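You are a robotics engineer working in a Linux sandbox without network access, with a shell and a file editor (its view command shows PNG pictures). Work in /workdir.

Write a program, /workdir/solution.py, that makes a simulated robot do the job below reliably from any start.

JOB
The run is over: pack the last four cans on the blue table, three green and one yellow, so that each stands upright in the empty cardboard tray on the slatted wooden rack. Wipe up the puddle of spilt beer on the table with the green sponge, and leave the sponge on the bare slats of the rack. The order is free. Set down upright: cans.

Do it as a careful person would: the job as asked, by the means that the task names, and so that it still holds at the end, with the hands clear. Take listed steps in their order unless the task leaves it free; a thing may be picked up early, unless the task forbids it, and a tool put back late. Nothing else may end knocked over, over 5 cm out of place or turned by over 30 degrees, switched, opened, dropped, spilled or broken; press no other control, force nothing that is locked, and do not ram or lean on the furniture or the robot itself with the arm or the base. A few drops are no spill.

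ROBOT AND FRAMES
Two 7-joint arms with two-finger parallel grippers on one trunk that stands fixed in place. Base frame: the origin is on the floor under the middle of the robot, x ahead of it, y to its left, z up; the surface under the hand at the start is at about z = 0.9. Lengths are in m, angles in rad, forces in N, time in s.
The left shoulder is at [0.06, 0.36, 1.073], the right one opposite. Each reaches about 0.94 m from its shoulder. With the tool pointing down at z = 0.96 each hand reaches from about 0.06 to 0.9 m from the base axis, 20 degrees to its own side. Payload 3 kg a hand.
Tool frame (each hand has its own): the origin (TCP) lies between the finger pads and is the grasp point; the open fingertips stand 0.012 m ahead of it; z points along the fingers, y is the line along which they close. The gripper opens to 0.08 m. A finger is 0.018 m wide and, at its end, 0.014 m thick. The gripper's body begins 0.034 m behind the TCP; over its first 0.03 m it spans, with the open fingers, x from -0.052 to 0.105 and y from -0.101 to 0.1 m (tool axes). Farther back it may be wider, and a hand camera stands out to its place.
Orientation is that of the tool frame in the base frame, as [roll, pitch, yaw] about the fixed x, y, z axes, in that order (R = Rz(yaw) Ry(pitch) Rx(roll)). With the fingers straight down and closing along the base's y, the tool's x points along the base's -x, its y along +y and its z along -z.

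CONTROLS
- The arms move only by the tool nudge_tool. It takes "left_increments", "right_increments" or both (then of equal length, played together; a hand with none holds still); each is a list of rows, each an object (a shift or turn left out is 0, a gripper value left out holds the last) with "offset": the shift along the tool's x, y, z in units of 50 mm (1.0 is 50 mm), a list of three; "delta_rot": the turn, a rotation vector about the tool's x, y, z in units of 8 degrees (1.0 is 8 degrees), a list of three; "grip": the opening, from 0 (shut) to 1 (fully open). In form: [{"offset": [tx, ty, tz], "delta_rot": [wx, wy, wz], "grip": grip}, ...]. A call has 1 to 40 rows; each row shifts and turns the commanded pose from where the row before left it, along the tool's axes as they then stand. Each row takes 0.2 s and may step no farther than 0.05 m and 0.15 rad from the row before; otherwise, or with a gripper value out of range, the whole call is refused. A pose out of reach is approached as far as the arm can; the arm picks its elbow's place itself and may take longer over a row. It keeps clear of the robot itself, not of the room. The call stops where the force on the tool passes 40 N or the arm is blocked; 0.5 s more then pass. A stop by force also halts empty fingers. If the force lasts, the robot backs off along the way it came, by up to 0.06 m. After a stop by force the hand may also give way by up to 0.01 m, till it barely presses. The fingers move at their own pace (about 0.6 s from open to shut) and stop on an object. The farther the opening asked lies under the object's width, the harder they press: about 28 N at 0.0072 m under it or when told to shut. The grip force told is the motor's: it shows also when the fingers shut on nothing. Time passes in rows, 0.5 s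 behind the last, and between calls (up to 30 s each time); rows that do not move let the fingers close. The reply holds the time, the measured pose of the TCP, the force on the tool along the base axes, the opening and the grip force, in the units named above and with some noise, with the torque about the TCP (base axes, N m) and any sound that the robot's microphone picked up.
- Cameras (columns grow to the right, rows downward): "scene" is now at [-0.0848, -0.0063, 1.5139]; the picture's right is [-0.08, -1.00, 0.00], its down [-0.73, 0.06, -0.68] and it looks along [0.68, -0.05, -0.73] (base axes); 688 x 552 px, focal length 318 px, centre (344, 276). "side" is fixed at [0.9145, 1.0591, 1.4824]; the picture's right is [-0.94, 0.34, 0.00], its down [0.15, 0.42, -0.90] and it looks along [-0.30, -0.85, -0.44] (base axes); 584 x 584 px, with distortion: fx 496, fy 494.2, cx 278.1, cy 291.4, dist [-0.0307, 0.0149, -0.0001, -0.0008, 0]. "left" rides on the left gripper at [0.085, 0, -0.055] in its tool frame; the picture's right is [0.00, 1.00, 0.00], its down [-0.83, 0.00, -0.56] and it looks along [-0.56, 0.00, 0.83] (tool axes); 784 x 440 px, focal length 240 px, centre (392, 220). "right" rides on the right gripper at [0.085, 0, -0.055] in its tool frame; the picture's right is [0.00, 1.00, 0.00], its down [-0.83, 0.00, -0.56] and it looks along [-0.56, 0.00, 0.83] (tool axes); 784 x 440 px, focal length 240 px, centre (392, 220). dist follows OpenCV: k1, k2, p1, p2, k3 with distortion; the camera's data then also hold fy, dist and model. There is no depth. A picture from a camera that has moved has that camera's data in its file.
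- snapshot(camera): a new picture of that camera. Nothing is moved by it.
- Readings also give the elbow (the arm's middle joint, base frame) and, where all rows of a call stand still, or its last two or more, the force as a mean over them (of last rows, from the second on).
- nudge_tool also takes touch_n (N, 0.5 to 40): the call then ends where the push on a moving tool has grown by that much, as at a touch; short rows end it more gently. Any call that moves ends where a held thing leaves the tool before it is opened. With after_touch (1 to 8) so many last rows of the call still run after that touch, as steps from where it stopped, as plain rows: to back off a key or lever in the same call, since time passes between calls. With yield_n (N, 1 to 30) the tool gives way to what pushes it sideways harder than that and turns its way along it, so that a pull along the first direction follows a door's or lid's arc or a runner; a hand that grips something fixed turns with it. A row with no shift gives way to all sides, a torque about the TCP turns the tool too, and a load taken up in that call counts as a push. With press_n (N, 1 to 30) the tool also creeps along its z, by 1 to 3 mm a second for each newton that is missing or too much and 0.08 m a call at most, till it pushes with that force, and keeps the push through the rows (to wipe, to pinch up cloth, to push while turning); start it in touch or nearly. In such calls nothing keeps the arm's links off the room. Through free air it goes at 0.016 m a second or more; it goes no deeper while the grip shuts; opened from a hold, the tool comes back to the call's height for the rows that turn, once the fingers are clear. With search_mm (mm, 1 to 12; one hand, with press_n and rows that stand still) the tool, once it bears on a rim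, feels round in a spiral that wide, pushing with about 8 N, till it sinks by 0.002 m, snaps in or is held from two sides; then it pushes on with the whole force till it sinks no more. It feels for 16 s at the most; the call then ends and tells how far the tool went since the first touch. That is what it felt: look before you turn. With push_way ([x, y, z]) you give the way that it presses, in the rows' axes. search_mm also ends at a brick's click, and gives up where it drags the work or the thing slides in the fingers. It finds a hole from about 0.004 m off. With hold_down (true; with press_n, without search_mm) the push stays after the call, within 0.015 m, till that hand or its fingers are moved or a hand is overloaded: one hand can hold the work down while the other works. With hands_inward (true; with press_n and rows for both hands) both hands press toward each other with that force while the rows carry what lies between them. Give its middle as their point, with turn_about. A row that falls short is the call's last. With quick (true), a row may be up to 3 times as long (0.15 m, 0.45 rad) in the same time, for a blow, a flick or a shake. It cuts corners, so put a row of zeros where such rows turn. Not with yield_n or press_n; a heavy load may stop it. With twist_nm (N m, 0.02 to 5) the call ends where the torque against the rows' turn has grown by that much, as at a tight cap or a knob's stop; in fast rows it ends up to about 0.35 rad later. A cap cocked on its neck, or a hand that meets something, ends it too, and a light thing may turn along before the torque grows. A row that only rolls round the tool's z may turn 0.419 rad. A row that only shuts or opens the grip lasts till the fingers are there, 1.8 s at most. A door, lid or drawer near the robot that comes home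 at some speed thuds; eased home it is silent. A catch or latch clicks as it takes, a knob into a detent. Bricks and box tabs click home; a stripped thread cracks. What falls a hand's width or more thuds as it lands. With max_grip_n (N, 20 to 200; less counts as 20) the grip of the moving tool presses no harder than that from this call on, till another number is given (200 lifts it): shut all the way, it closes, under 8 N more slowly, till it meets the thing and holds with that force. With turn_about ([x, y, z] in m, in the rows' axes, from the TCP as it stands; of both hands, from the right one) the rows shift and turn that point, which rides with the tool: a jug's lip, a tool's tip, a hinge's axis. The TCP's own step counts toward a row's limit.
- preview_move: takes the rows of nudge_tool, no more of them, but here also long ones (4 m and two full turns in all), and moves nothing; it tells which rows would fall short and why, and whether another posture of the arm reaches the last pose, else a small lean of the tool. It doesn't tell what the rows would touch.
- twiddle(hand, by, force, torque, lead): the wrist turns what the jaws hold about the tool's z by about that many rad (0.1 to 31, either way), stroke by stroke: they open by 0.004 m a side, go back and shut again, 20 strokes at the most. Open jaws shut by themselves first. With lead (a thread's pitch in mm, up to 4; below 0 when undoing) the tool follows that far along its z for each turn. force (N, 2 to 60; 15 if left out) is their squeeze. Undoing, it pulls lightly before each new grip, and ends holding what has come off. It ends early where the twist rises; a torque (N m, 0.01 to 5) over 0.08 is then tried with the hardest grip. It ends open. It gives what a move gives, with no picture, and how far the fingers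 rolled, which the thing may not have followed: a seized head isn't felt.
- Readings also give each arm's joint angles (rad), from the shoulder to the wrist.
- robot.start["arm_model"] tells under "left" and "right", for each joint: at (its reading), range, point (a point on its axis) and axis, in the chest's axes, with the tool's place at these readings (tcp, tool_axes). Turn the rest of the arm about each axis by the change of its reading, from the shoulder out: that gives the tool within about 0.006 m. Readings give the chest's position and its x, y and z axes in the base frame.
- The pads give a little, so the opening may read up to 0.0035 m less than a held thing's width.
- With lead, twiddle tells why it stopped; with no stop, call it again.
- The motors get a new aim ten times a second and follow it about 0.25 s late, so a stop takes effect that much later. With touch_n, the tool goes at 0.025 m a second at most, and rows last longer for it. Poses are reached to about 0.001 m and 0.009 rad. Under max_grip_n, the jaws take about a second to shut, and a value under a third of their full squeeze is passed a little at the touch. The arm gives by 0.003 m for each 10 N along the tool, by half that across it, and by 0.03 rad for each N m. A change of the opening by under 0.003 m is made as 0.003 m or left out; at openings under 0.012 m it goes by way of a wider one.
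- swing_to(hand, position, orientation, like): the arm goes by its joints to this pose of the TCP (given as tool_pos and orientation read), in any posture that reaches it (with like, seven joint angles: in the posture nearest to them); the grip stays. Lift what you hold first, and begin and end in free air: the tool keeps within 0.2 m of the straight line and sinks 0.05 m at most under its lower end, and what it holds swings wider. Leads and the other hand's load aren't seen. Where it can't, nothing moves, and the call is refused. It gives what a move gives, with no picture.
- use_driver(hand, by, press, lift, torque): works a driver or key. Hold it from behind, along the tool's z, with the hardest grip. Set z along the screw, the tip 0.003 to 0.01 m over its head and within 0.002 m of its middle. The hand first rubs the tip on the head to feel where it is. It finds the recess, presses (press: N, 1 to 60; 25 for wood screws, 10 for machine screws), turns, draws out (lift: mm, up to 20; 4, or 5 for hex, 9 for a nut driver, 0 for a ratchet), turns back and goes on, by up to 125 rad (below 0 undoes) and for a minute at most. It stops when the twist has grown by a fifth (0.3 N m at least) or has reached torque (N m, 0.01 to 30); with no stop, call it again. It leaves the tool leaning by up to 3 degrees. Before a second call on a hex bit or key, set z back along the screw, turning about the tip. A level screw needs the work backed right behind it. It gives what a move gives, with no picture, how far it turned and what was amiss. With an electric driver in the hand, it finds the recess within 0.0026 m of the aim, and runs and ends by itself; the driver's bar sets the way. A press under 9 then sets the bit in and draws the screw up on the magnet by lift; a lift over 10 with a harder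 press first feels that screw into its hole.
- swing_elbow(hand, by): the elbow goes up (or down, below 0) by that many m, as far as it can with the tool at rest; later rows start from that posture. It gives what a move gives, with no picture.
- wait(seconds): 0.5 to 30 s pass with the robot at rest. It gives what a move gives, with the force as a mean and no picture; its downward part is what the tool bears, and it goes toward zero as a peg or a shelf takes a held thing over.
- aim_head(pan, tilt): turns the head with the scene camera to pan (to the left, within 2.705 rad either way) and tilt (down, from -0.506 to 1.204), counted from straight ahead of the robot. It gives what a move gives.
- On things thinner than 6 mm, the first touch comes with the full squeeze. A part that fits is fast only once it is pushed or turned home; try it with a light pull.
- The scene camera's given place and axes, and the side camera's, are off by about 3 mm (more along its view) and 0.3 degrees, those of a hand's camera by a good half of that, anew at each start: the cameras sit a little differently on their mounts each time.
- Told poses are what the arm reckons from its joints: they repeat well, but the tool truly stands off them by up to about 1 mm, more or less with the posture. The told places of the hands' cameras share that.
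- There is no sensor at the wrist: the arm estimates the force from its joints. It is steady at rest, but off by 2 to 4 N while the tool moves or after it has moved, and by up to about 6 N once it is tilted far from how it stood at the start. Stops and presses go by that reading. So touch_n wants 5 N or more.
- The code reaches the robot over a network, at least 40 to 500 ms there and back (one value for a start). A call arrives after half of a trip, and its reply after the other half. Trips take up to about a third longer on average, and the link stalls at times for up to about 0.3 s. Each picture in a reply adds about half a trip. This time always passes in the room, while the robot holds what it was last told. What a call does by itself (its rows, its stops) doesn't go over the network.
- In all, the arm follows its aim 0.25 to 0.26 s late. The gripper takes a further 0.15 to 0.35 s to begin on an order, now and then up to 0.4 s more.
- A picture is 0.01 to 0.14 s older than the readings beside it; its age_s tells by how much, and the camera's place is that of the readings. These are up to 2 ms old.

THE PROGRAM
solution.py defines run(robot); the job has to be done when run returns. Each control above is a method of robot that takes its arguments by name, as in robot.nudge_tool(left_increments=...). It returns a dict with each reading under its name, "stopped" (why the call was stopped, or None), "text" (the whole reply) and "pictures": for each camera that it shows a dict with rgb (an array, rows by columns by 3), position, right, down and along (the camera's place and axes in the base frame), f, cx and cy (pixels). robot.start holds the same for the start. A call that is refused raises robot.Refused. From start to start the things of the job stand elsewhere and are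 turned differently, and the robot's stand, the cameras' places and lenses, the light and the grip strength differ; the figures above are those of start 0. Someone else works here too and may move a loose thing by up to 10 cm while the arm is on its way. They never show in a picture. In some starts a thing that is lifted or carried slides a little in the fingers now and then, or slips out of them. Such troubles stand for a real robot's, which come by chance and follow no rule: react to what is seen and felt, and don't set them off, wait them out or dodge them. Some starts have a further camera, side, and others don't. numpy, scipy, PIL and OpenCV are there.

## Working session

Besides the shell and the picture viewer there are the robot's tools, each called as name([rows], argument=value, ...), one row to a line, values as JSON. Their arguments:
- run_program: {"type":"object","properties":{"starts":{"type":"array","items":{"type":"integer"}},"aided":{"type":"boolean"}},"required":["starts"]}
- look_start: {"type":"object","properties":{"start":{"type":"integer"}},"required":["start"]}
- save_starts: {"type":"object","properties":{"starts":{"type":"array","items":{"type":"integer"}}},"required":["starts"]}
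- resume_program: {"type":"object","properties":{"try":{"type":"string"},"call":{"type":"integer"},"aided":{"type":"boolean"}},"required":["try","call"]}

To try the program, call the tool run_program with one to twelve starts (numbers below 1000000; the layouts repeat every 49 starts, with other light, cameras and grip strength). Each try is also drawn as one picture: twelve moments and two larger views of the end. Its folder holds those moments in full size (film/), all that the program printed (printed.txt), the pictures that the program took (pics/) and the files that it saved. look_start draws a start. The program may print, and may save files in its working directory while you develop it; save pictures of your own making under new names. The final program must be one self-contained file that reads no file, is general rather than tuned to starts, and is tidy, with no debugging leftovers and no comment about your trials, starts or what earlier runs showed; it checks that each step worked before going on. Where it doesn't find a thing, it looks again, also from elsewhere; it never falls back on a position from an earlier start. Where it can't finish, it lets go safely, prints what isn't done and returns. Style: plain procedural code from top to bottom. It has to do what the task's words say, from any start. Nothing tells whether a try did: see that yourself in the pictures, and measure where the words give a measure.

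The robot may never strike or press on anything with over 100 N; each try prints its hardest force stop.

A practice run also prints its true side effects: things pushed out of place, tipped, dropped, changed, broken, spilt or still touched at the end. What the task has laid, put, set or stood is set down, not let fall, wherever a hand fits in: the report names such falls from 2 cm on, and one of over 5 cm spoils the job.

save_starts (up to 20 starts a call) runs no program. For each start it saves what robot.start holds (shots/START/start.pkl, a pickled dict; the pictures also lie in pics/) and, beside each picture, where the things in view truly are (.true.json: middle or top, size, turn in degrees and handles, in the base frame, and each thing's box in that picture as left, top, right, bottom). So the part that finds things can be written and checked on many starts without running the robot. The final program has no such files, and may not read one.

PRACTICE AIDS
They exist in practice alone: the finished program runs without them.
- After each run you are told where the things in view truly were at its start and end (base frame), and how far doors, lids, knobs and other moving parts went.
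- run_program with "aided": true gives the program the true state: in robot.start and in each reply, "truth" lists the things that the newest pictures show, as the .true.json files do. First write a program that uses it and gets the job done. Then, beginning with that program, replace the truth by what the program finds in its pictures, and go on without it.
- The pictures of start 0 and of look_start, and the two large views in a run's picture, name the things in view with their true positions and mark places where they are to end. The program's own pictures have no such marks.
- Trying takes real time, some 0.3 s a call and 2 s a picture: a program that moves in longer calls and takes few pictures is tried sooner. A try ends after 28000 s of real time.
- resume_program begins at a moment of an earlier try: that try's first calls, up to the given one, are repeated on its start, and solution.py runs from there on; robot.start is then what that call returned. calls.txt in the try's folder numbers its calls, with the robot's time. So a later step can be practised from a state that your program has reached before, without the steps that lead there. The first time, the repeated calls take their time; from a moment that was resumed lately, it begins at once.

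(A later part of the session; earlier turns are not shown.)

```bash
cd /workdir; ls; ls dev runs; cat dev/build.sh; cat dev/devtail.py; wc -l dev/core.py
```

```text
dev
pics
runs
shots
solution.py
start0
dev:
a.png
aided_main.py
build.sh
cast.py
core.py
crop.py
crop2.py
crop3.py
data.py
devtail.py
ev_all.py
ev_can.py
ev_tray.py
ev_tray2.py
exp_drop.py
exp_pivot.py
feat.py
lib0.py
m1.png
m2.png
masks.py
mont.py
motion.py
pud.py
pud2.py
st2.py
stats.py
summ.py
tile.py
tplan.py
up.py
util.py
vision.py

runs:
004_start36
005_start0
006_start0
007_start0
007_start32
007_start36
008_start1
008_start15
008_start19
008_start24
008_start27
008_start3
008_start33
008_start9
009_start51
009_start81
009_start85
010_start1
010_start19
011_start1
#!/bin/bash
cd /workdir/dev; if [ "$1" = final ]; then cp core.py ../solution.py; else cat core.py devtail.py > ../solution.py; fi; python -c "import ast;ast.parse(open('../solution.py').read())"; wc -l ../solution.py


# ======== development logging (not part of the final program)
import json as _json, time as _time
def _log(*a):
    with open('log.txt', 'a') as f: print(f"[{now.get('time', 0):.1f}]", *a, file=f)
def _fmt(x):
    if isinstance(x, np.ndarray): return f'<{len(x)} pts {np.round(x.mean(0), 3)}>' if x.ndim > 1 else str(np.round(x, 4).tolist())
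    if isinstance(x, (list, tuple)): return '(' + ', '.join(_fmt(y) for y in x) + ')'
    if isinstance(x, float): return f'{x:.4f}'
    return str(x)
def _traced(fn):
    def g(*a, **k):
        r = fn(*a, **k); _log(fn.__name__, '->', _fmt(r)); return r
    return g
for _n in ('find_cans', 'centre_on_rim', 'find_tray', 'find_sponge', 'find_sponges', 'find_puddle', 'beer_is_gone', 'find_rack_spot', 'plan_packing', 'pick_can', 'pack_can', 'pick_sponge', 'lower_till_touch', 'path_is_free', 'locate_tray', 'stand_up', 'find_lying'):
    if _n in globals(): globals()[_n] = _traced(globals()[_n])
class _Proxy:
    def __init__(s, r): s.r = r; s.n = 0; s.start = r.start; s.Refused = r.Refused
    def __getattr__(s, name):
        def call(**k):
            r = getattr(s.r, name)(**k); s.n += 1
            if name == 'snapshot':
                _log(f'#{s.n} snapshot', k['camera'])
                with open('truth.jsonl', 'a') as f: f.write(_json.dumps({'n': s.n, 'cam': k['camera'], 'time': now['time'], 'truth': r.get('truth', []), 'now': {q: now[q] for q in now if q.endswith(('tool_pos', 'orientation', 'width'))}}) + '\n')
            elif name == 'nudge_tool':
                h = 'left' if 'left_increments' in k else 'right'
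                _log(f'#{s.n}', h, len(k[h + '_increments']), {q: v for q, v in k.items() if 'incr' not in q} or '', r[h + '_tool_pos'], 'F', r[h + '_wrist_force'], 'w', r[h + '_gripper_width'], r[h + '_grip_force'], 'STOP ' + r['stopped'] if r['stopped'] else '', r.get('sound') or '')
            else: _log(f'#{s.n}', name, r['text'][:200] if name == 'preview_move' else '')
            return r
        return call
_run = run
def run(robot):
    _run(_Proxy(robot))
695 dev/core.py
```

```bash
cd /workdir; sed -n 1,380p dev/core.py
```

```text
"""Packs four cans into the tray on the rack, wipes up the beer and leaves the sponge on the rack's slats.

A hand's pose is (x, y, z, heading, tilt): heading is the side on which its camera stands, and tilt swings
the fingers from straight down toward that side. A can is (x, y, height of its lid). The tray is (x, y, the
direction across it away from the robot), and the sponge (x, y, direction of its long side, height of its base).
"""
from functools import lru_cache
from itertools import product

import cv2
import numpy as np
from scipy.spatial.transform import Rotation

TABLE_Z = 0.90
RACK_Z = 0.942
TRAY_FLOOR_Z = 0.945
TRAY_RIM_Z = 1.016
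TRAY_LENGTH, TRAY_DEPTH = 0.406, 0.271
CAN_COUNT = 4
CAN_R, LID_R, CAN_H = 0.033, 0.027, 0.157
SPONGE_LENGTH, SPONGE_WIDTH, SPONGE_H = 0.09, 0.06, 0.032
SPONGE_HOLD = 0.021  # the grasp point's height over the sponge's base

WORK_CENTRE, WORK_REACH = np.array([0.55, 0.05]), 0.7
SHOULDER = {"left": np.array([0.06, 0.36, 1.073]), "right": np.array([0.06, -0.36, 1.073])}
SIDE = {"left": 1.0, "right": -1.0}
UP = np.array([0.0, 0.0, 1.0, 0.0, 0.0])
OPEN = 0.08
TILTS = (0.0, 0.22, 0.44, 0.66)
TRAY_SPOTS = ((-0.078, -0.143), (-0.078, -0.043), (-0.078, 0.043), (-0.078, 0.143),
              (0.015, -0.143), (0.015, 0.143))  # (inward, along) from the tray's middle
HAND_POINTS = np.array(
    [(x, y, -0.034) for x in np.linspace(-0.052, 0.105, 9) for y in np.linspace(-0.1, 0.1, 11)]
    + [(x, side * y, z) for x in (-0.009, 0.009) for side in (-1, 1)
       for y, z in ((0.04, 0.012), (0.054, 0.012), (0.059, -0.01), (0.065, -0.02), (0.068, -0.034))])

now = {}  # the latest readings
casts = {}  # each camera's tint


# ---------------------------------------------------------------- geometry

def unit(angle):
    return np.stack([np.cos(angle), np.sin(angle)], -1)


def distance(a, b):
    return np.linalg.norm(a[..., :2] - b[..., :2], axis=-1)


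def point_in(frame, inward, along):
    return frame[:2] + inward * unit(frame[2]) + along * unit(frame[2] + np.pi / 2)


def place_in(frame, xy):
    offset = xy[..., :2] - frame[:2]
    return offset @ unit(frame[2]), offset @ unit(frame[2] + np.pi / 2)


def gap_to_tray(tray, xy):
    """How far xy lies outside the tray's walls; below 0 inside."""
    inward, along = place_in(tray, xy)
    return np.maximum(np.abs(inward) - TRAY_DEPTH / 2, np.abs(along) - TRAY_LENGTH / 2)


def gap_to_lane(xy, a, b):
    share = np.clip((xy[:2] - a) @ (b - a) / ((b - a) @ (b - a)), 0, 1)
    return distance(xy, a + share * (b - a))


def grid(centre, reach, step, angle=0.0):
    ticks = np.arange(-round(reach / step), round(reach / step) + 1) * step
    return point_in(np.append(centre[:2], angle), ticks[:, None, None], ticks[None, :, None])


def ring(radius, count=24):
    return radius * unit(np.arange(count) * 2 * np.pi / count)


def disc(radius, step):
    return cv2.getStructuringElement(cv2.MORPH_ELLIPSE, (2 * round(radius / step) + 1,) * 2)


# ---------------------------------------------------------------- moving

def pose(xy, z, heading, tilt=0.0):
    return np.array([xy[0], xy[1], z, heading, tilt])


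def tool_axes(p):
    ch, sh, ct, st = np.cos(p[3]), np.sin(p[3]), np.cos(p[4]), np.sin(p[4])
    return np.array([[ct * ch, sh, st * ch], [ct * sh, -ch, st * sh], [st, 0.0, -ct]])


def arm_posture(hand, p):
    """The arm's stretch from shoulder to wrist and, roughly, its last joint's angle."""
    fingers = tool_axes(p)[:, 2]
    flange = p[:3] - 0.207 * fingers - SHOULDER[hand]
    bearing = np.arctan2(flange[1], flange[0])
    out = np.array([np.cos(bearing), np.sin(bearing), 0.0])
    out -= fingers * (out @ fingers)
    wrist = flange - 0.088 * out / np.linalg.norm(out)
    return np.linalg.norm(wrist), SIDE[hand] * (p[3] - np.pi - bearing)


def in_reach(hand, p):
    stretch, roll = arm_posture(hand, p)
    return 0.19 < stretch < 0.70 and -3.5 < roll < 1.9


def with_roll_near(hand, p, roll, period=2 * np.pi):
    """The pose turned by whole periods so that the last joint comes nearest to that angle."""
    turns = np.round((roll - arm_posture(hand, p)[1]) / period)
    return pose(p, p[2], p[3] + SIDE[hand] * period * turns, p[4])


def measured_axes(hand):
    return Rotation.from_euler("xyz", now[hand + "_orientation"]).as_matrix()


def current_pose(hand):
    axes, at = measured_axes(hand), now[hand + "_tool_pos"]
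    p = pose(at, at[2], np.arctan2(axes[0, 1], -axes[1, 1]), np.arcsin(axes[2, 0]))
    return with_roll_near(hand, p, now[hand + "_joint angles"][6])


def rows_for(hand, path, step, turn):
    last, axes = current_pose(hand), measured_axes(hand)
    rows = []
    for goal in path:
        way = goal - last
        count = int(np.ceil(max(np.linalg.norm(way[:3]) / step, (np.linalg.norm(way[3:]) + 0.01) / turn)))
        for p in np.linspace(last, goal, count + 1)[1:]:
            rotation = Rotation.from_matrix(axes.T @ tool_axes(p)).as_rotvec()
            rows.append({"offset": (axes.T @ (p - last)[:3] / 0.05).tolist(),
                         "delta_rot": (rotation / np.radians(8)).tolist()})
            last, axes = p, tool_axes(p)
    return rows


def move(robot, hand, path, step=0.045, **options):
    """Goes straight from pose to pose. True if the hand has come to the last one."""
    rows = rows_for(hand, path, step, 0.14)
    for first in range(0, len(rows), 40):
        now.update(robot.nudge_tool(**{hand + "_increments": rows[first:first + 40]}, **options))
        if now["stopped"]:
            return False
    miss = current_pose(hand) - path[-1]
    return np.linalg.norm(miss[:3]) < 0.008 and np.abs(miss[3:]).max() < 0.05


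def path_is_free(robot, hand, path):
    return hand + " hand would fall short" not in robot.preview_move(
        **{hand + "_increments": rows_for(hand, path, 0.3, 0.6)})


def lower_till_touch(robot, hand, p, below):
    """Lowers what is held to at most so far below the pose. Gives the touch's height over the pose."""
    move(robot, hand, [p + 0.02 * UP], step=0.005, touch_n=8)
    if not now["stopped"]:
        move(robot, hand, [p - below * UP], step=0.0025, touch_n=5)
    return current_pose(hand)[2] - p[2]


def set_grip(robot, hand, width):
    now.update(robot.nudge_tool(**{hand + "_increments": [{"grip": width / OPEN}]}))


def holds_can(hand):
    return 0.05 < now[hand + "_gripper_width"] < 0.072


def holds_sponge(hand):
    return now[hand + "_grip_force"] > 4 and now[hand + "_gripper_width"] < 0.06


def rise(robot, hand, z):
    p = current_pose(hand)
    return p[2] > z - 0.005 or move(robot, hand, [pose(p, z, p[3], p[4])], step=0.03)


def park(robot, hand):
    """Takes the hand up and out to its side, clear of the other arm and of the scene camera's view."""
    rise(robot, hand, 1.17)
    return move(robot, hand, [pose((0.38, 0.52 * SIDE[hand]), 1.30, np.pi - SIDE[hand] * np.pi / 2)])


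# ---------------------------------------------------------------- taking pictures

def colour_cast(picture):
    """The camera's tint, from the robot's grey parts at the foot of the picture."""
    rgb = np.asarray(picture["rgb"], np.float32)
    greys = np.log(rgb[-len(rgb) // 4::2, ::2].reshape(-1, 3) + 8)
    greys = greys[(greys.min(1) > np.log(50)) & (greys.max(1) < np.log(245))]
    greys -= greys.mean(1, keepdims=True)
    cast = np.median(greys, axis=0)
    for radius in (0.12, 0.08, 0.06):
        cast = greys[np.linalg.norm(greys - cast, axis=1) < radius].mean(0)
    return cast


def make_view(picture, cast):
    """The camera's data with white-balanced log colours and a mask for each kind of surface."""
    rgb = np.asarray(picture["rgb"], np.float32)
    colour = np.log(cv2.GaussianBlur(rgb, (0, 0), 0.7) + 8) - cast
    light = colour.mean(2)
    green, blue = colour[..., 1] - colour[..., 0], colour[..., 2] - colour[..., 1]
    mint = (green > 0.08) & (green < 0.28) & (blue < -0.01) & (blue > -0.2)
    yellow = (blue < -0.35) & (green > 0.28 * blue) & (green < 0.05)
    table = (green > 0.07) & (blue > 0.03)
    table_light = np.median(light[table]) if table.any() else 0.0
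    masks = {
        "table": table,
        "paint": mint | yellow,
        "metal": ((np.hypot(green, blue) < 0.08) & (light > 4.2)) | (rgb.min(2) > 225),
        "sponge": (green > 0.22) & (blue < -0.13) & (light < 4.95),
        "brown": (green < -0.06) & (blue < -0.1) & (green < 0.3 * blue),
        "beer": (np.hypot(green + 0.02, blue + 0.03) < 0.1) & (light < table_light - 0.15),
    }
    view = {key: np.asarray(picture[key], float) for key in ("position", "right", "down", "along", "f", "cx", "cy")}
    return {**view, "colour": colour, **{name: mask.astype(np.float32) for name, mask in masks.items()}}


def sample(view, layer, xy, z):
    """The layer's values where the points xy (rows x columns x 2) at height z show."""
    ray = np.concatenate([xy, np.full(xy.shape[:-1] + (1,), z)], -1) - view["position"]
    scale = view["f"] / np.maximum(ray @ view["along"], 1e-3)
    column = view["cx"] - 0.5 + scale * (ray @ view["right"])
    row = view["cy"] - 0.5 + scale * (ray @ view["down"])
    return cv2.remap(view[layer], column.astype(np.float32), row.astype(np.float32), cv2.INTER_LINEAR)


def share_around(view, layer, xy, z, radius):
    return sample(view, layer, xy[None, None, :2] + ring(radius), z).mean()


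def look(robot, camera):
    return make_view(robot.snapshot(camera=camera)["pictures"][camera], casts[camera])


def look_from_above(robot, xy):
    """A picture of that place by the nearer hand, which is parked again afterward."""
    hand = min(SIDE, key=lambda name: distance(SHOULDER[name], xy))
    way = xy[:2] - SHOULDER[hand][:2]
    bearing = np.arctan2(way[1], way[0])
    stand = SHOULDER[hand][:2] + np.clip(np.linalg.norm(way) - 0.14, 0.35, 0.72) * unit(bearing)
    move(robot, hand, [with_roll_near(hand, pose(stand, 1.30, bearing, 0.6), -np.pi)])
    view = look(robot, hand)
    park(robot, hand)
    return view


def views_round(robot):
    """Pictures of the table from one place after another, for as long as they are asked for."""
    for camera in ("scene", "left", "right"):
        yield look(robot, camera)
    pan, tilt = robot.start["head pan, tilt"]
    for turn in (0.4, -0.4):
        robot.aim_head(pan=pan + turn, tilt=tilt)
        view = look(robot, "scene")
        now.update(robot.aim_head(pan=pan, tilt=tilt))
        yield view
    for turn in (0.0, 0.6, -0.6):
        yield look_from_above(robot, 0.6 * unit(pan + turn))


def search(robot, finder):
    for view in views_round(robot):
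        found = finder(view)
        if found is not None:
            return found
    return None


# ---------------------------------------------------------------- finding things

def share_on_wall(view, layer, centres, top, depths):
    """For cans at these centres, the share of the wall toward the camera that shows this surface."""
    to_camera = view["position"][:2] - centres[:, None]
    facing = np.arctan2(to_camera[..., 1], to_camera[..., 0]) + np.linspace(-1.1, 1.1, 11)
    wall = centres[:, None] + (CAN_R - 0.001) * unit(facing)
    return np.mean([sample(view, layer, wall, top - depth).mean(1) for depth in depths], axis=0)


def lid_scores(view, centres, top):
    """How well each centre fits a bare lid over a painted shoulder."""
    metal = sample(view, "metal", centres[:, None] + np.vstack([ring(0.01, 6), ring(0.021, 16)]), top).mean(1)
    return metal * share_on_wall(view, "paint", centres, top, (0.011, 0.018)) ** 2


def find_lids(view, top, centre=WORK_CENTRE, reach=WORK_REACH):
    """The cans whose lids would lie at that height, the clearest first."""
    points = grid(centre, reach, 0.003)
    metal = cv2.blur(sample(view, "metal", points, top), (11, 11))
    paint = cv2.blur(sample(view, "paint", points, top), (27, 27))
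    points = points[(metal > 0.7) & (paint > 0.04)][:30000]
    scores = lid_scores(view, points, top) if len(points) else np.zeros(1)
    cans = []
    while scores.max() > 0.4:
        near = distance(points, points[scores.argmax()]) < 0.05
        cans.append(np.append(points[near & (scores > 0.9 * scores.max())].mean(0), top))
        scores[near] = 0
    return cans


def centre_on_rim(view, can):
    """The can's exact place from its rim in a close picture, or None if no rim shows there."""
    centres = grid(can, 0.012, 0.0005).reshape(-1, 1, 2)
    rings = [sample(view, "colour", centres + ring(LID_R + off, 48), can[2]) for off in (-0.003, -0.001, 0.001)]
    scores = np.minimum(np.linalg.norm(np.diff(rings, axis=0), axis=3) / 0.6, 1).mean((0, 2))
    return np.append(centres[scores.argmax(), 0], can[2]) if scores.max() > 0.45 else None


def find_cans(view, tray):
    """The upright cans in the tray, on the rack and on the table."""
    cans = []
    for lid in find_lids(view, TABLE_Z + CAN_H):
        paint, grey = (share_on_wall(view, layer, lid[None, :2], lid[2], np.linspace(0.03, 0.08, 6))[0]
                       for layer in ("paint", "metal"))
        if paint > 0.05 + 0.2 * grey:
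            camera = view["position"]
            raised = camera + (lid - camera) * (TRAY_FLOOR_Z + CAN_H - camera[2]) / (lid[2] - camera[2])
            on_rack = gap_to_tray(tray, raised) < 0 or share_around(view, "brown", raised, RACK_Z, 0.05) > 0.5
            cans.append(raised if on_rack else lid)
    return cans


def tray_scores(view, centre, reach, step, angle):
    """Points round centre and how well a tray, turned by that angle, fits at each."""
    points = grid(centre, reach + TRAY_LENGTH / 2, step, angle)
    length, depth, gap = (round(size / step) for size in (TRAY_LENGTH / 2, TRAY_DEPTH / 2, 0.004))
    cans = cv2.dilate(sample(view, "paint", points, TRAY_RIM_Z), np.ones((round(0.04 / step),) * 2))

    def edges(z, axis):
        colour = sample(view, "colour", points, z)
        change = np.roll(colour, gap, axis) - np.roll(colour, -gap, axis)
        change -= 0.7 * change.mean(2, keepdims=True)
        return np.minimum(np.linalg.norm(change, axis=2) / 0.15, 1)

    across = edges(TRAY_RIM_Z, 0)
    rims = cv2.blur(across, (2 * length, 1))
    ends = cv2.blur(edges(TRAY_RIM_Z, 1) * (1 - 0.7 * cans), (1, 2 * depth))
    foot = cv2.blur(edges(RACK_Z, 0), (2 * length, 1))
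    outline = np.mean([np.roll(rims, depth, 0), np.roll(rims, -depth, 0), np.roll(foot, depth, 0),
                       np.roll(ends, length, 1), np.roll(ends, -length, 1)], axis=0)
    inside = (2 * length - 4 * gap, 2 * depth - 4 * gap)
    cardboard = cv2.blur(np.maximum(sample(view, "brown", points, TRAY_RIM_Z), cans), inside)
    scores = (outline - cv2.blur(across * (1 - cans), inside)) * cardboard ** 2
    return points[length:-length, length:-length].reshape(-1, 2), scores[length:-length, length:-length].ravel()


def find_tray(view, guess, reach, turn):
    """The tray within that reach and turn of the guess, or None."""
    for reach, step, turns in ((reach, 0.005, np.arange(-turn, turn + 0.01, 0.05)),
                               (0.012, 0.002, np.linspace(-0.05, 0.05, 11))):
        fits = []
        for angle in guess[2] + turns:
            points, scores = tray_scores(view, guess, reach, step, angle)
            fits.append((scores.max(), *points[scores.argmax()], angle))
        guess = np.array(max(fits)[1:])
    return guess if max(fits)[0] > 0.33 else None


def find_sponges(view, base, centre=WORK_CENTRE, reach=WORK_REACH):
    """Green blocks of the sponge's size that would lie at that height."""
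    step = 0.002
    points = grid(centre, reach, step)
    footprint = sample(view, "sponge", points, base) * sample(view, "sponge", points, base + SPONGE_H) > 0.5
    footprint = cv2.morphologyEx(footprint.astype(np.uint8), cv2.MORPH_CLOSE, disc(0.005, step))
    sponges = []
    for outline in cv2.findContours(footprint, cv2.RETR_EXTERNAL, cv2.CHAIN_APPROX_SIMPLE)[0]:
        corners = points[0, 0] + step * cv2.boxPoints(cv2.minAreaRect(outline))[:, ::-1]
        short, long = sorted(np.diff(corners[:3], axis=0), key=np.linalg.norm)
        if 0.55 < np.linalg.norm(short) / SPONGE_WIDTH < 1.3 and 0.55 < np.linalg.norm(long) / SPONGE_LENGTH < 1.3:
            sponges.append(np.array([*corners.mean(0), np.arctan2(long[1], long[0]), base]))
    return sponges


def find_sponge(view):
    """The sponge on the table or on the rack, or None."""
```

```bash
cd /workdir; sed -n 381,760p dev/core.py; cat dev/exp_pivot.py
```

```text
    for base, surface in ((TABLE_Z, "table"), (RACK_Z, "brown")):
        for sponge in find_sponges(view, base):
            if share_around(view, surface, sponge, base, 0.075) > 0.3:
                return sponge
    return None


def find_puddle(view):
    """The points of a dark patch with the table all round it, and those of the table there; or None."""
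    step = 0.003
    points = grid(WORK_CENTRE, WORK_REACH, step)
    beer, table, sponge = (sample(view, layer, points, TABLE_Z) > 0.5 for layer in ("beer", "table", "sponge"))
    covered = ~table & ~cv2.dilate(sponge.astype(np.uint8), disc(0.006, step)).astype(bool)
    for neck in (0.012, 0.018, 0.024):
        solid = cv2.morphologyEx(covered.astype(np.uint8), cv2.MORPH_OPEN, disc(neck, step))
        count, labels, boxes, _ = cv2.connectedComponentsWithStats(solid)
        for label in range(1, count):
            patch = labels == label
            if boxes[label, 4] * step ** 2 > 0.002 and boxes[label, 2:4].max() * step < 0.16 and beer[patch].mean() > 0.8:
                others = cv2.dilate(solid * ~patch, disc(0.75 * neck, step)) > 0
                site = (cv2.dilate(patch.astype(np.uint8), disc(0.03, step)) > 0) & ~others
                return points[site & beer], points[site]
    return None


def beer_is_gone(view, site):
    """True if the table shows at all these points, with no beer on it."""
    beer, table = (sample(view, layer, site[None], TABLE_Z) > 0.5 for layer in ("beer", "table"))
    return beer.sum() < 6 and table.mean() > 0.9


def find_rack_spot(view, hand, tray):
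    """The hand's pose for setting the sponge well within the bare slats, or None."""
    step = 0.005
    points = grid(tray, WORK_REACH, step)
    slats = sample(view, "brown", points, RACK_Z) * sample(view, "brown", points, TABLE_Z) > 0.5
    slats = cv2.morphologyEx(slats.astype(np.uint8), cv2.MORPH_CLOSE, disc(0.015, step))
    margin = step * cv2.distanceTransform(slats, cv2.DIST_L2, 5)
    free = (margin > 0.05) & (gap_to_tray(tray, points) > 0.14)
    points, margin = points[free], margin[free]
    for i in np.argsort(0.1 * distance(points, SHOULDER[hand]) - np.minimum(margin, 0.1)):
        p = with_roll_near(hand, pose(points[i], RACK_Z + SPONGE_HOLD, tray[2]), -2.0)
        if in_reach(hand, p + 0.04 * UP):
            return p
    return None


# ---------------------------------------------------------------- planning the packing

def grasp_depth(tilt):
    """How far under the lid the grasp point can go with the palm still clear of the can."""
    return 0.030 - 0.017 * tilt


def clearance(p, cans):
    """The least sideways gap between the open hand and the cans."""
    points = p[:3] + HAND_POINTS @ tool_axes(p).T
    return min([distance(points[points[:, 2] < can[2] + 0.002], can).min(initial=1.0) - CAN_R for can in cans],
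               default=1.0)


def easiest_poses(hand, stops, tilt, cans):
    """The cost and poses of the best heading for these stops (xy, z), the first of which lies among the cans."""
    best = (np.inf, [])
    for heading in np.pi - SIDE[hand] * np.radians(np.arange(-60, 280, 8)):
        poses = [pose(xy, z, heading, tilt) for xy, z in stops]
        if all(in_reach(hand, p) for p in poses):
            gap = clearance(poses[0], cans)
            stretch, roll = np.max([arm_posture(hand, p) for p in poses], axis=0)
            cost = 80 * max(0.0, 0.02 - gap) + 0.1 * (roll + 2.0) ** 2 + 30 * max(0.0, stretch - 0.66)
            if gap > 0.007 and cost < best[0]:
                best = (cost, poses)
    return best


def plan_grasp(hand, can, tilt, others):
    """The cost, and the poses at the can and with it lifted over the others."""
    heights = np.array([can[2], TABLE_Z + 2 * CAN_H + 0.018]) - grasp_depth(tilt)
    cost, poses = easiest_poses(hand, [(can, z) for z in heights], tilt, others)
    return cost + 2 * distance(can, SHOULDER[hand]), poses


def plan_set_down(hand, tray, spot, tilt, packed):
    """The cost, and the poses before the tray, at its wall, over the spot and at the spot."""
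    gate, wall, slot = (point_in(tray, inward, spot[1]) for inward in (-0.18, -0.135, spot[0]))
    if any(distance(can, slot) < 2 * CAN_R + 0.01 for can in packed):
        return np.inf, []
    hold = CAN_H - grasp_depth(tilt)
    in_lane = [can[2] for can in packed if gap_to_lane(can, gate, slot) < 2 * CAN_R + 0.01]
    over = max([TRAY_RIM_Z] + in_lane) + 0.02 + hold
    high = max(over, TABLE_Z + CAN_H + 0.018 + hold)
    stops = [(slot, TRAY_FLOOR_Z + hold), (slot, over), (wall, high), (gate, high)]
    cost, poses = easiest_poses(hand, stops, tilt, packed)
    return cost + len(in_lane) + 8 * (spot[0] - TRAY_SPOTS[0][0]), poses[::-1]


def plan_packing(loose, packed, tray, failed):
    """The moves of the easiest way to pack the loose cans, each (hand, can, spot, tilt).

    A way of taking a can that is listed as failed is chosen only if there is no other.
    """
    @lru_cache(None)
    def grasp_cost(i, rest, hand, tilt):
        tried = sum(h == hand and t == tilt and distance(can, loose[i]) < 0.03 for h, can, _, t in failed)
        return plan_grasp(hand, loose[i], tilt, [loose[j] for j in rest] + packed)[0] + 5 * tried

    @lru_cache(None)
    def set_down_cost(spot, filled, hand, tilt):
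        stood = [np.append(point_in(tray, *other), TRAY_FLOOR_Z + CAN_H) for other in filled]
        return plan_set_down(hand, tray, spot, tilt, packed + stood)[0]

    @lru_cache(None)
    def easiest(left, filled):
        best = (100.0 * len(left), [])
        for i, hand, tilt, spot in product(left, SIDE, TILTS, TRAY_SPOTS):
            cost = grasp_cost(i, left - {i}, hand, tilt) + set_down_cost(spot, filled, hand, tilt)
            if cost < np.inf:
                later_cost, later = easiest(left - {i}, filled | {spot})
                cost += 4 * tilt ** 2 + later_cost
                if cost < best[0]:
                    best = (cost, [(hand, loose[i], spot, tilt)] + later)
        return best

    return easiest(frozenset(range(len(loose))), frozenset())[1]


# ---------------------------------------------------------------- the cans

def locate_tray(robot, known):
    """The tray's exact place, or None. It is measured from above unless it still stands where it did."""
    if known is not None:
        rough = find_tray(look(robot, "scene"), known, 0.15, 0.5)
        if rough is not None and distance(rough, known) < 0.025 and abs(rough[2] - known[2]) < 0.05:
            return known
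    rough = search(robot, lambda view: find_tray(view, np.append(WORK_CENTRE, 0.0), 0.55, 1.25))
    if rough is None:
        return None
    exact = find_tray(look_from_above(robot, rough), rough, 0.08, 0.15)
    return rough if exact is None else exact


def locate_cans(robot, tray):
    """The loose cans and the packed ones. A packed can that is seen near a spot counts as on it."""
    cans = []
    for view in views_round(robot):
        cans += [can for can in find_cans(view, tray) if all(distance(can, other) > 0.05 for other in cans)]
        if len(cans) >= CAN_COUNT:
            break
    packed = [can for can in cans if gap_to_tray(tray, can) < 0]
    for can, spot in product(packed, TRAY_SPOTS):
        if distance(can, point_in(tray, *spot)) < 0.025:
            can[:2] = point_in(tray, *spot)
    return [can for can in cans if gap_to_tray(tray, can) >= 0], packed


def pick_can(robot, hand, can, tilt, others):
    """Takes the can and lifts it. Gives the pose at which it was taken, or None with the hand empty."""
    grasp, lifted = plan_grasp(hand, can, tilt, others)[1]
    if not move(robot, hand, [grasp + 0.13 * UP, grasp + 0.06 * UP]):
        return None
    view = look(robot, hand)
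    lids = [lid for lid in find_lids(view, can[2], can, 0.06) if distance(lid, can) < 0.03]
    exact = centre_on_rim(view, lids[0] if lids else can)
    if exact is None:
        return None
    grasp[:2] = lifted[:2] = exact[:2]
    if not (move(robot, hand, [grasp + 0.055 * UP]) and move(robot, hand, [grasp], step=0.005, touch_n=8)):
        return None
    set_grip(robot, hand, 0.0)
    if holds_can(hand) and move(robot, hand, [lifted], step=0.025) and holds_can(hand):
        return grasp
    put_back(robot, hand, grasp)
    return None


def put_back(robot, hand, grasp):
    """Sets a can that is still held down where it was taken, and opens the hand."""
    if holds_can(hand):
        move(robot, hand, [pose(grasp, current_pose(hand)[2], grasp[3], grasp[4])], step=0.035)
        lower_till_touch(robot, hand, grasp, 0.008)
    set_grip(robot, hand, OPEN)


def pack_can(robot, hand, can, spot, tilt, loose, packed, tray):
    """One try at moving a can to its spot in the tray. True if it was set down there."""
    grasp = pick_can(robot, hand, can, tilt, [other for other in loose if other is not can] + packed)
    if grasp is None:
        return False
    gate, wall, over, slot = plan_set_down(hand, tray, spot, tilt, packed)[1]
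    if path_is_free(robot, hand, [gate, wall, over, slot]):
        if move(robot, hand, [gate, wall, over], step=0.035) and holds_can(hand):
            if lower_till_touch(robot, hand, slot, 0.008) < 0.035:
                set_grip(robot, hand, OPEN)
                move(robot, hand, [over, gate], step=0.03)
                return True
        rise(robot, hand, gate[2])
    put_back(robot, hand, grasp)
    return False


def pack_cans(robot, tray):
    """Packs can after can, looking anew before each. Gives the tray's place and the number of cans in it."""
    failed = []
    for attempt in range(3 * CAN_COUNT + 1):
        loose, packed = locate_cans(robot, tray)
        moves = plan_packing(loose, packed, tray, failed)
        if len(packed) >= CAN_COUNT or not moves or attempt == 3 * CAN_COUNT:
            return tray, len(packed)
        if not pack_can(robot, *moves[0], loose, packed, tray):
            failed.append(moves[0])
        park(robot, moves[0][0])
        seen = locate_tray(robot, tray)
        tray = tray if seen is None else seen


# ---------------------------------------------------------------- the sponge

def pick_sponge(robot, hand, sponge, roll):
    """Takes the sponge across its width and lifts it. Gives its exact place, or None with the hand empty."""
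    def grasp_at(place):
        return with_roll_near(hand, pose(place, place[3] + SPONGE_HOLD, place[2]), roll, np.pi)

    grasp = grasp_at(sponge)
    move(robot, hand, [pose(grasp, 1.16, grasp[3]), grasp + 0.08 * UP])
    seen = find_sponges(look(robot, hand), sponge[3], sponge, 0.12)
    if not seen or distance(seen[0], sponge) > 0.03:
        return None
    roll = arm_posture(hand, grasp)[1]
    grasp = grasp_at(seen[0])
    if not (move(robot, hand, [grasp + 0.06 * UP]) and move(robot, hand, [grasp], step=0.005, touch_n=8)):
        return None
    set_grip(robot, hand, 0.024)
    if holds_sponge(hand) and move(robot, hand, [grasp + 0.1 * UP], step=0.03) and holds_sponge(hand):
        return seen[0]
    lay_down(robot, hand, grasp)
    return None


def lay_down(robot, hand, p):
    """Sets the sponge, if it is still held, down at that pose, and opens the hand."""
    if holds_sponge(hand):
        move(robot, hand, [pose(p, max(current_pose(hand)[2], p[2] + 0.035), p[3]), p + 0.035 * UP])
        lower_till_touch(robot, hand, p, 0.012)
    set_grip(robot, hand, OPEN)


def wipe(robot, hand, wet, heading, spread):
    """Presses the sponge on the table and draws it over the wet points and back, in two lanes."""
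    frame = np.append(wet.mean(0), heading)
    inward, along = place_in(frame, wet)
    near, far = inward.min() + 0.032 - spread, inward.max() - 0.024 + spread
    left, right = along.max() + 0.01 + spread, along.min() + 0.008 - spread
    corners = [point_in(frame, *corner) for corner in ((far, left), (far, right), (near, right), (near, left))]
    first = with_roll_near(hand, pose(corners[0], TABLE_Z + SPONGE_HOLD, heading), -2.0)
    if move(robot, hand, [first + 0.1 * UP, first + 0.03 * UP]) and holds_sponge(hand):
        height = lower_till_touch(robot, hand, first, 0.011)
        if height < 0.015:
            lanes = [pose(corner, first[2] + height - 0.001, first[3]) for corner in corners]
            move(robot, hand, lanes, step=0.012, press_n=5)
    rise(robot, hand, first[2] + 0.1)


def sponge_is_stowed(sponge, tray):
    return sponge is not None and sponge[3] == RACK_Z and gap_to_tray(tray, sponge) > SPONGE_WIDTH / 2


def wipe_and_stow(robot, tray):
    """Wipes till the beer is gone and leaves the sponge on the slats. Tells whether each of them is done."""
    wet, site = search(robot, find_puddle) or (None, None)
    wipes = 0
    for attempt in range(7):
        sponge = search(robot, find_sponge)
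        dry = wet is not None and wipes > 0 and beer_is_gone(look(robot, "scene"), site)
        to_wipe = wet is not None and not dry and wipes < 3
        if sponge is None or attempt == 6 or (sponge_is_stowed(sponge, tray) and not to_wipe):
            return dry, sponge_is_stowed(sponge, tray)
        hand = min(SIDE, key=lambda name: distance(SHOULDER[name], sponge))
        spot = search(robot, lambda view: find_rack_spot(view, hand, tray))
        exact = pick_sponge(robot, hand, sponge, (-1.4, -1.4, 0.2, -2.0)[attempt % 4])
        if exact is not None:
            # The close picture shows by how much the far one misplaces things on the table.
            correction = np.clip(exact[:2] - sponge[:2], -0.012, 0.012)
            if to_wipe:
                wipe(robot, hand, wet + correction, tray[2], 0.004 * wipes)
                wipes += holds_sponge(hand)
            if spot is None:
                spot = with_roll_near(hand, pose(exact, exact[3] + SPONGE_HOLD, tray[2]), -2.0)
            lay_down(robot, hand, spot)
        park(robot, hand)


# ---------------------------------------------------------------- the job

def run(robot):
    now.update(robot.start)
    for camera in ("scene", "left", "right"):
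        casts[camera] = colour_cast(robot.start["pictures"][camera])
    for hand in SIDE:
        park(robot, hand)

    tray = locate_tray(robot, None)
    if tray is None:
        print("Not done: the tray was not found, so nothing was packed or wiped.")
        return
    tray, count = pack_cans(robot, tray)
    dry, stowed = wipe_and_stow(robot, tray)

    if count < CAN_COUNT:
        print(f"Not done: only {count} of the {CAN_COUNT} cans stand in the tray.")
    if not dry:
        print("Not done: the puddle was not seen to be wiped up.")
    if not stowed:
        print("Not done: the sponge does not lie on the rack's slats.")
    if count >= CAN_COUNT and dry and stowed:
        print("Done: the cans stand in the tray, the table is dry and the sponge lies on the slats.")

import json
def truth_cans(robot, cam='scene', tag=''):
    r = robot.snapshot(camera=cam)
    with open('truth.jsonl', 'a') as f: f.write(json.dumps({'cam': cam, 'tag': tag, 'time': now['time'], 'truth': r['truth'], 'now': {q: now[q] for q in now if q.endswith(('tool_pos', 'orientation', 'width'))}}) + '\n')
    return [(t['name'][0], np.array(t['centre']), t.get('tilt'), t) for t in r['truth'] if t['name'].endswith(' can')]
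def arc(hand, centre, direction, lean=0.8, d=0.02):
    a = unit(direction); foot = centre - a * CAN_H / 2
    out = []
    for e in np.linspace(0, np.pi / 2, 13):
        s = (CAN_H - d) * np.cos(e) - CAN_R * np.sin(e); z = (CAN_H - d) * np.sin(e) + CAN_R * np.cos(e)
        out.append(pose(foot + s * a, TABLE_Z + z + 0.001, direction + np.pi, lean - e))
    off = with_roll_near(hand, out[6], -0.8) - out[6]
    return [p + off for p in out]
def st(tag, hand): print(tag, now[hand + '_tool_pos'], now[hand + '_wrist_force'], now[hand + '_torque'], now[hand + '_gripper_width'], now[hand + '_joint angles'], now[hand + '_elbow'], now['stopped'])
def run(robot):
    now.update(robot.start)
    for hand in SIDE: park(robot, hand)
    hand = 'left'
    cans = truth_cans(robot)
    y = [c for c in cans if c[0] == 'p'][0][1]; g = max([c for c in cans if c[0] == 'd'], key=lambda c: c[1][1])[1]
    P = np.array([0.48, 0.22])
    for can, direction, home in ((y, np.pi / 2, np.array([0.45, 0.62])), (g, -np.pi / 2, g)):
        path = arc(hand, P, direction)
        print('preview', robot.preview_move(left_increments=rows_for(hand, [path[0] + 0.2 * UP] + path, 0.3, 0.6))['text'][:300])
        grasp, lifted = plan_grasp(hand, np.append(can[:2], 1.057), 0.0, [np.append(c[1][:2], 1.057) for c in cans if c[0] == 'd' and c[1] is not g])[1]
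        move(robot, hand, [grasp + 0.1 * UP, grasp + 0.05 * UP]); move(robot, hand, [grasp], step=0.015); set_grip(robot, hand, 0)
        there = pose(path[-1], 1.027, grasp[3]); there = with_roll_near(hand, there, -1.5)
        move(robot, hand, [grasp + 0.06 * UP, there + 0.06 * UP, there + 0.03 * UP]); lower_till_touch(robot, hand, there, 0.008); set_grip(robot, hand, OPEN)
        move(robot, hand, [there + 0.12 * UP, path[-1] + 0.12 * UP, path[-1] + 0.05 * UP]); move(robot, hand, [path[-1]], step=0.005, touch_n=8); st('at', hand)
        set_grip(robot, hand, 0); move(robot, hand, path[::-1], step=0.02); st('laid', hand); set_grip(robot, hand, OPEN)
        move(robot, hand, [path[0] + 0.08 * UP])
        print([(c[1], c[2], c[3]) for c in truth_cans(robot, hand, 'lean')][:1])
        for k in (0, 1):
            v = with_roll_near(hand, pose(P, 1.03, direction + k * np.pi), -0.8)
            move(robot, hand, [v + 0.03 * UP, v]); truth_cans(robot, hand, 'mid')
            move(robot, hand, [pose(P + 0.08 * unit(v[3]), 1.0, v[3])]); truth_cans(robot, hand, 'end')
        park(robot, hand); truth_cans(robot)
        move(robot, hand, [path[0] + 0.2 * UP, path[0] + 0.05 * UP]); move(robot, hand, [path[0]], step=0.005, touch_n=8); st('grasp', hand)
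        set_grip(robot, hand, 0); move(robot, hand, path[:7], step=0.02); st('half', hand); move(robot, hand, path[7:], step=0.02); st('stood', hand)
        set_grip(robot, hand, OPEN); move(robot, hand, [path[-1] + 0.1 * UP]); print([(c[1], c[2]) for c in truth_cans(robot, hand, 'stood')])
        move(robot, hand, [there + 0.1 * UP, there + 0.05 * UP]); move(robot, hand, [there], step=0.005, touch_n=8); set_grip(robot, hand, 0)
        h = with_roll_near(hand, pose(home, 1.027, grasp[3]), -1.5)
        move(robot, hand, [there + 0.06 * UP, h + 0.06 * UP, h + 0.03 * UP]); lower_till_touch(robot, hand, h, 0.008); set_grip(robot, hand, OPEN); park(robot, hand)
```

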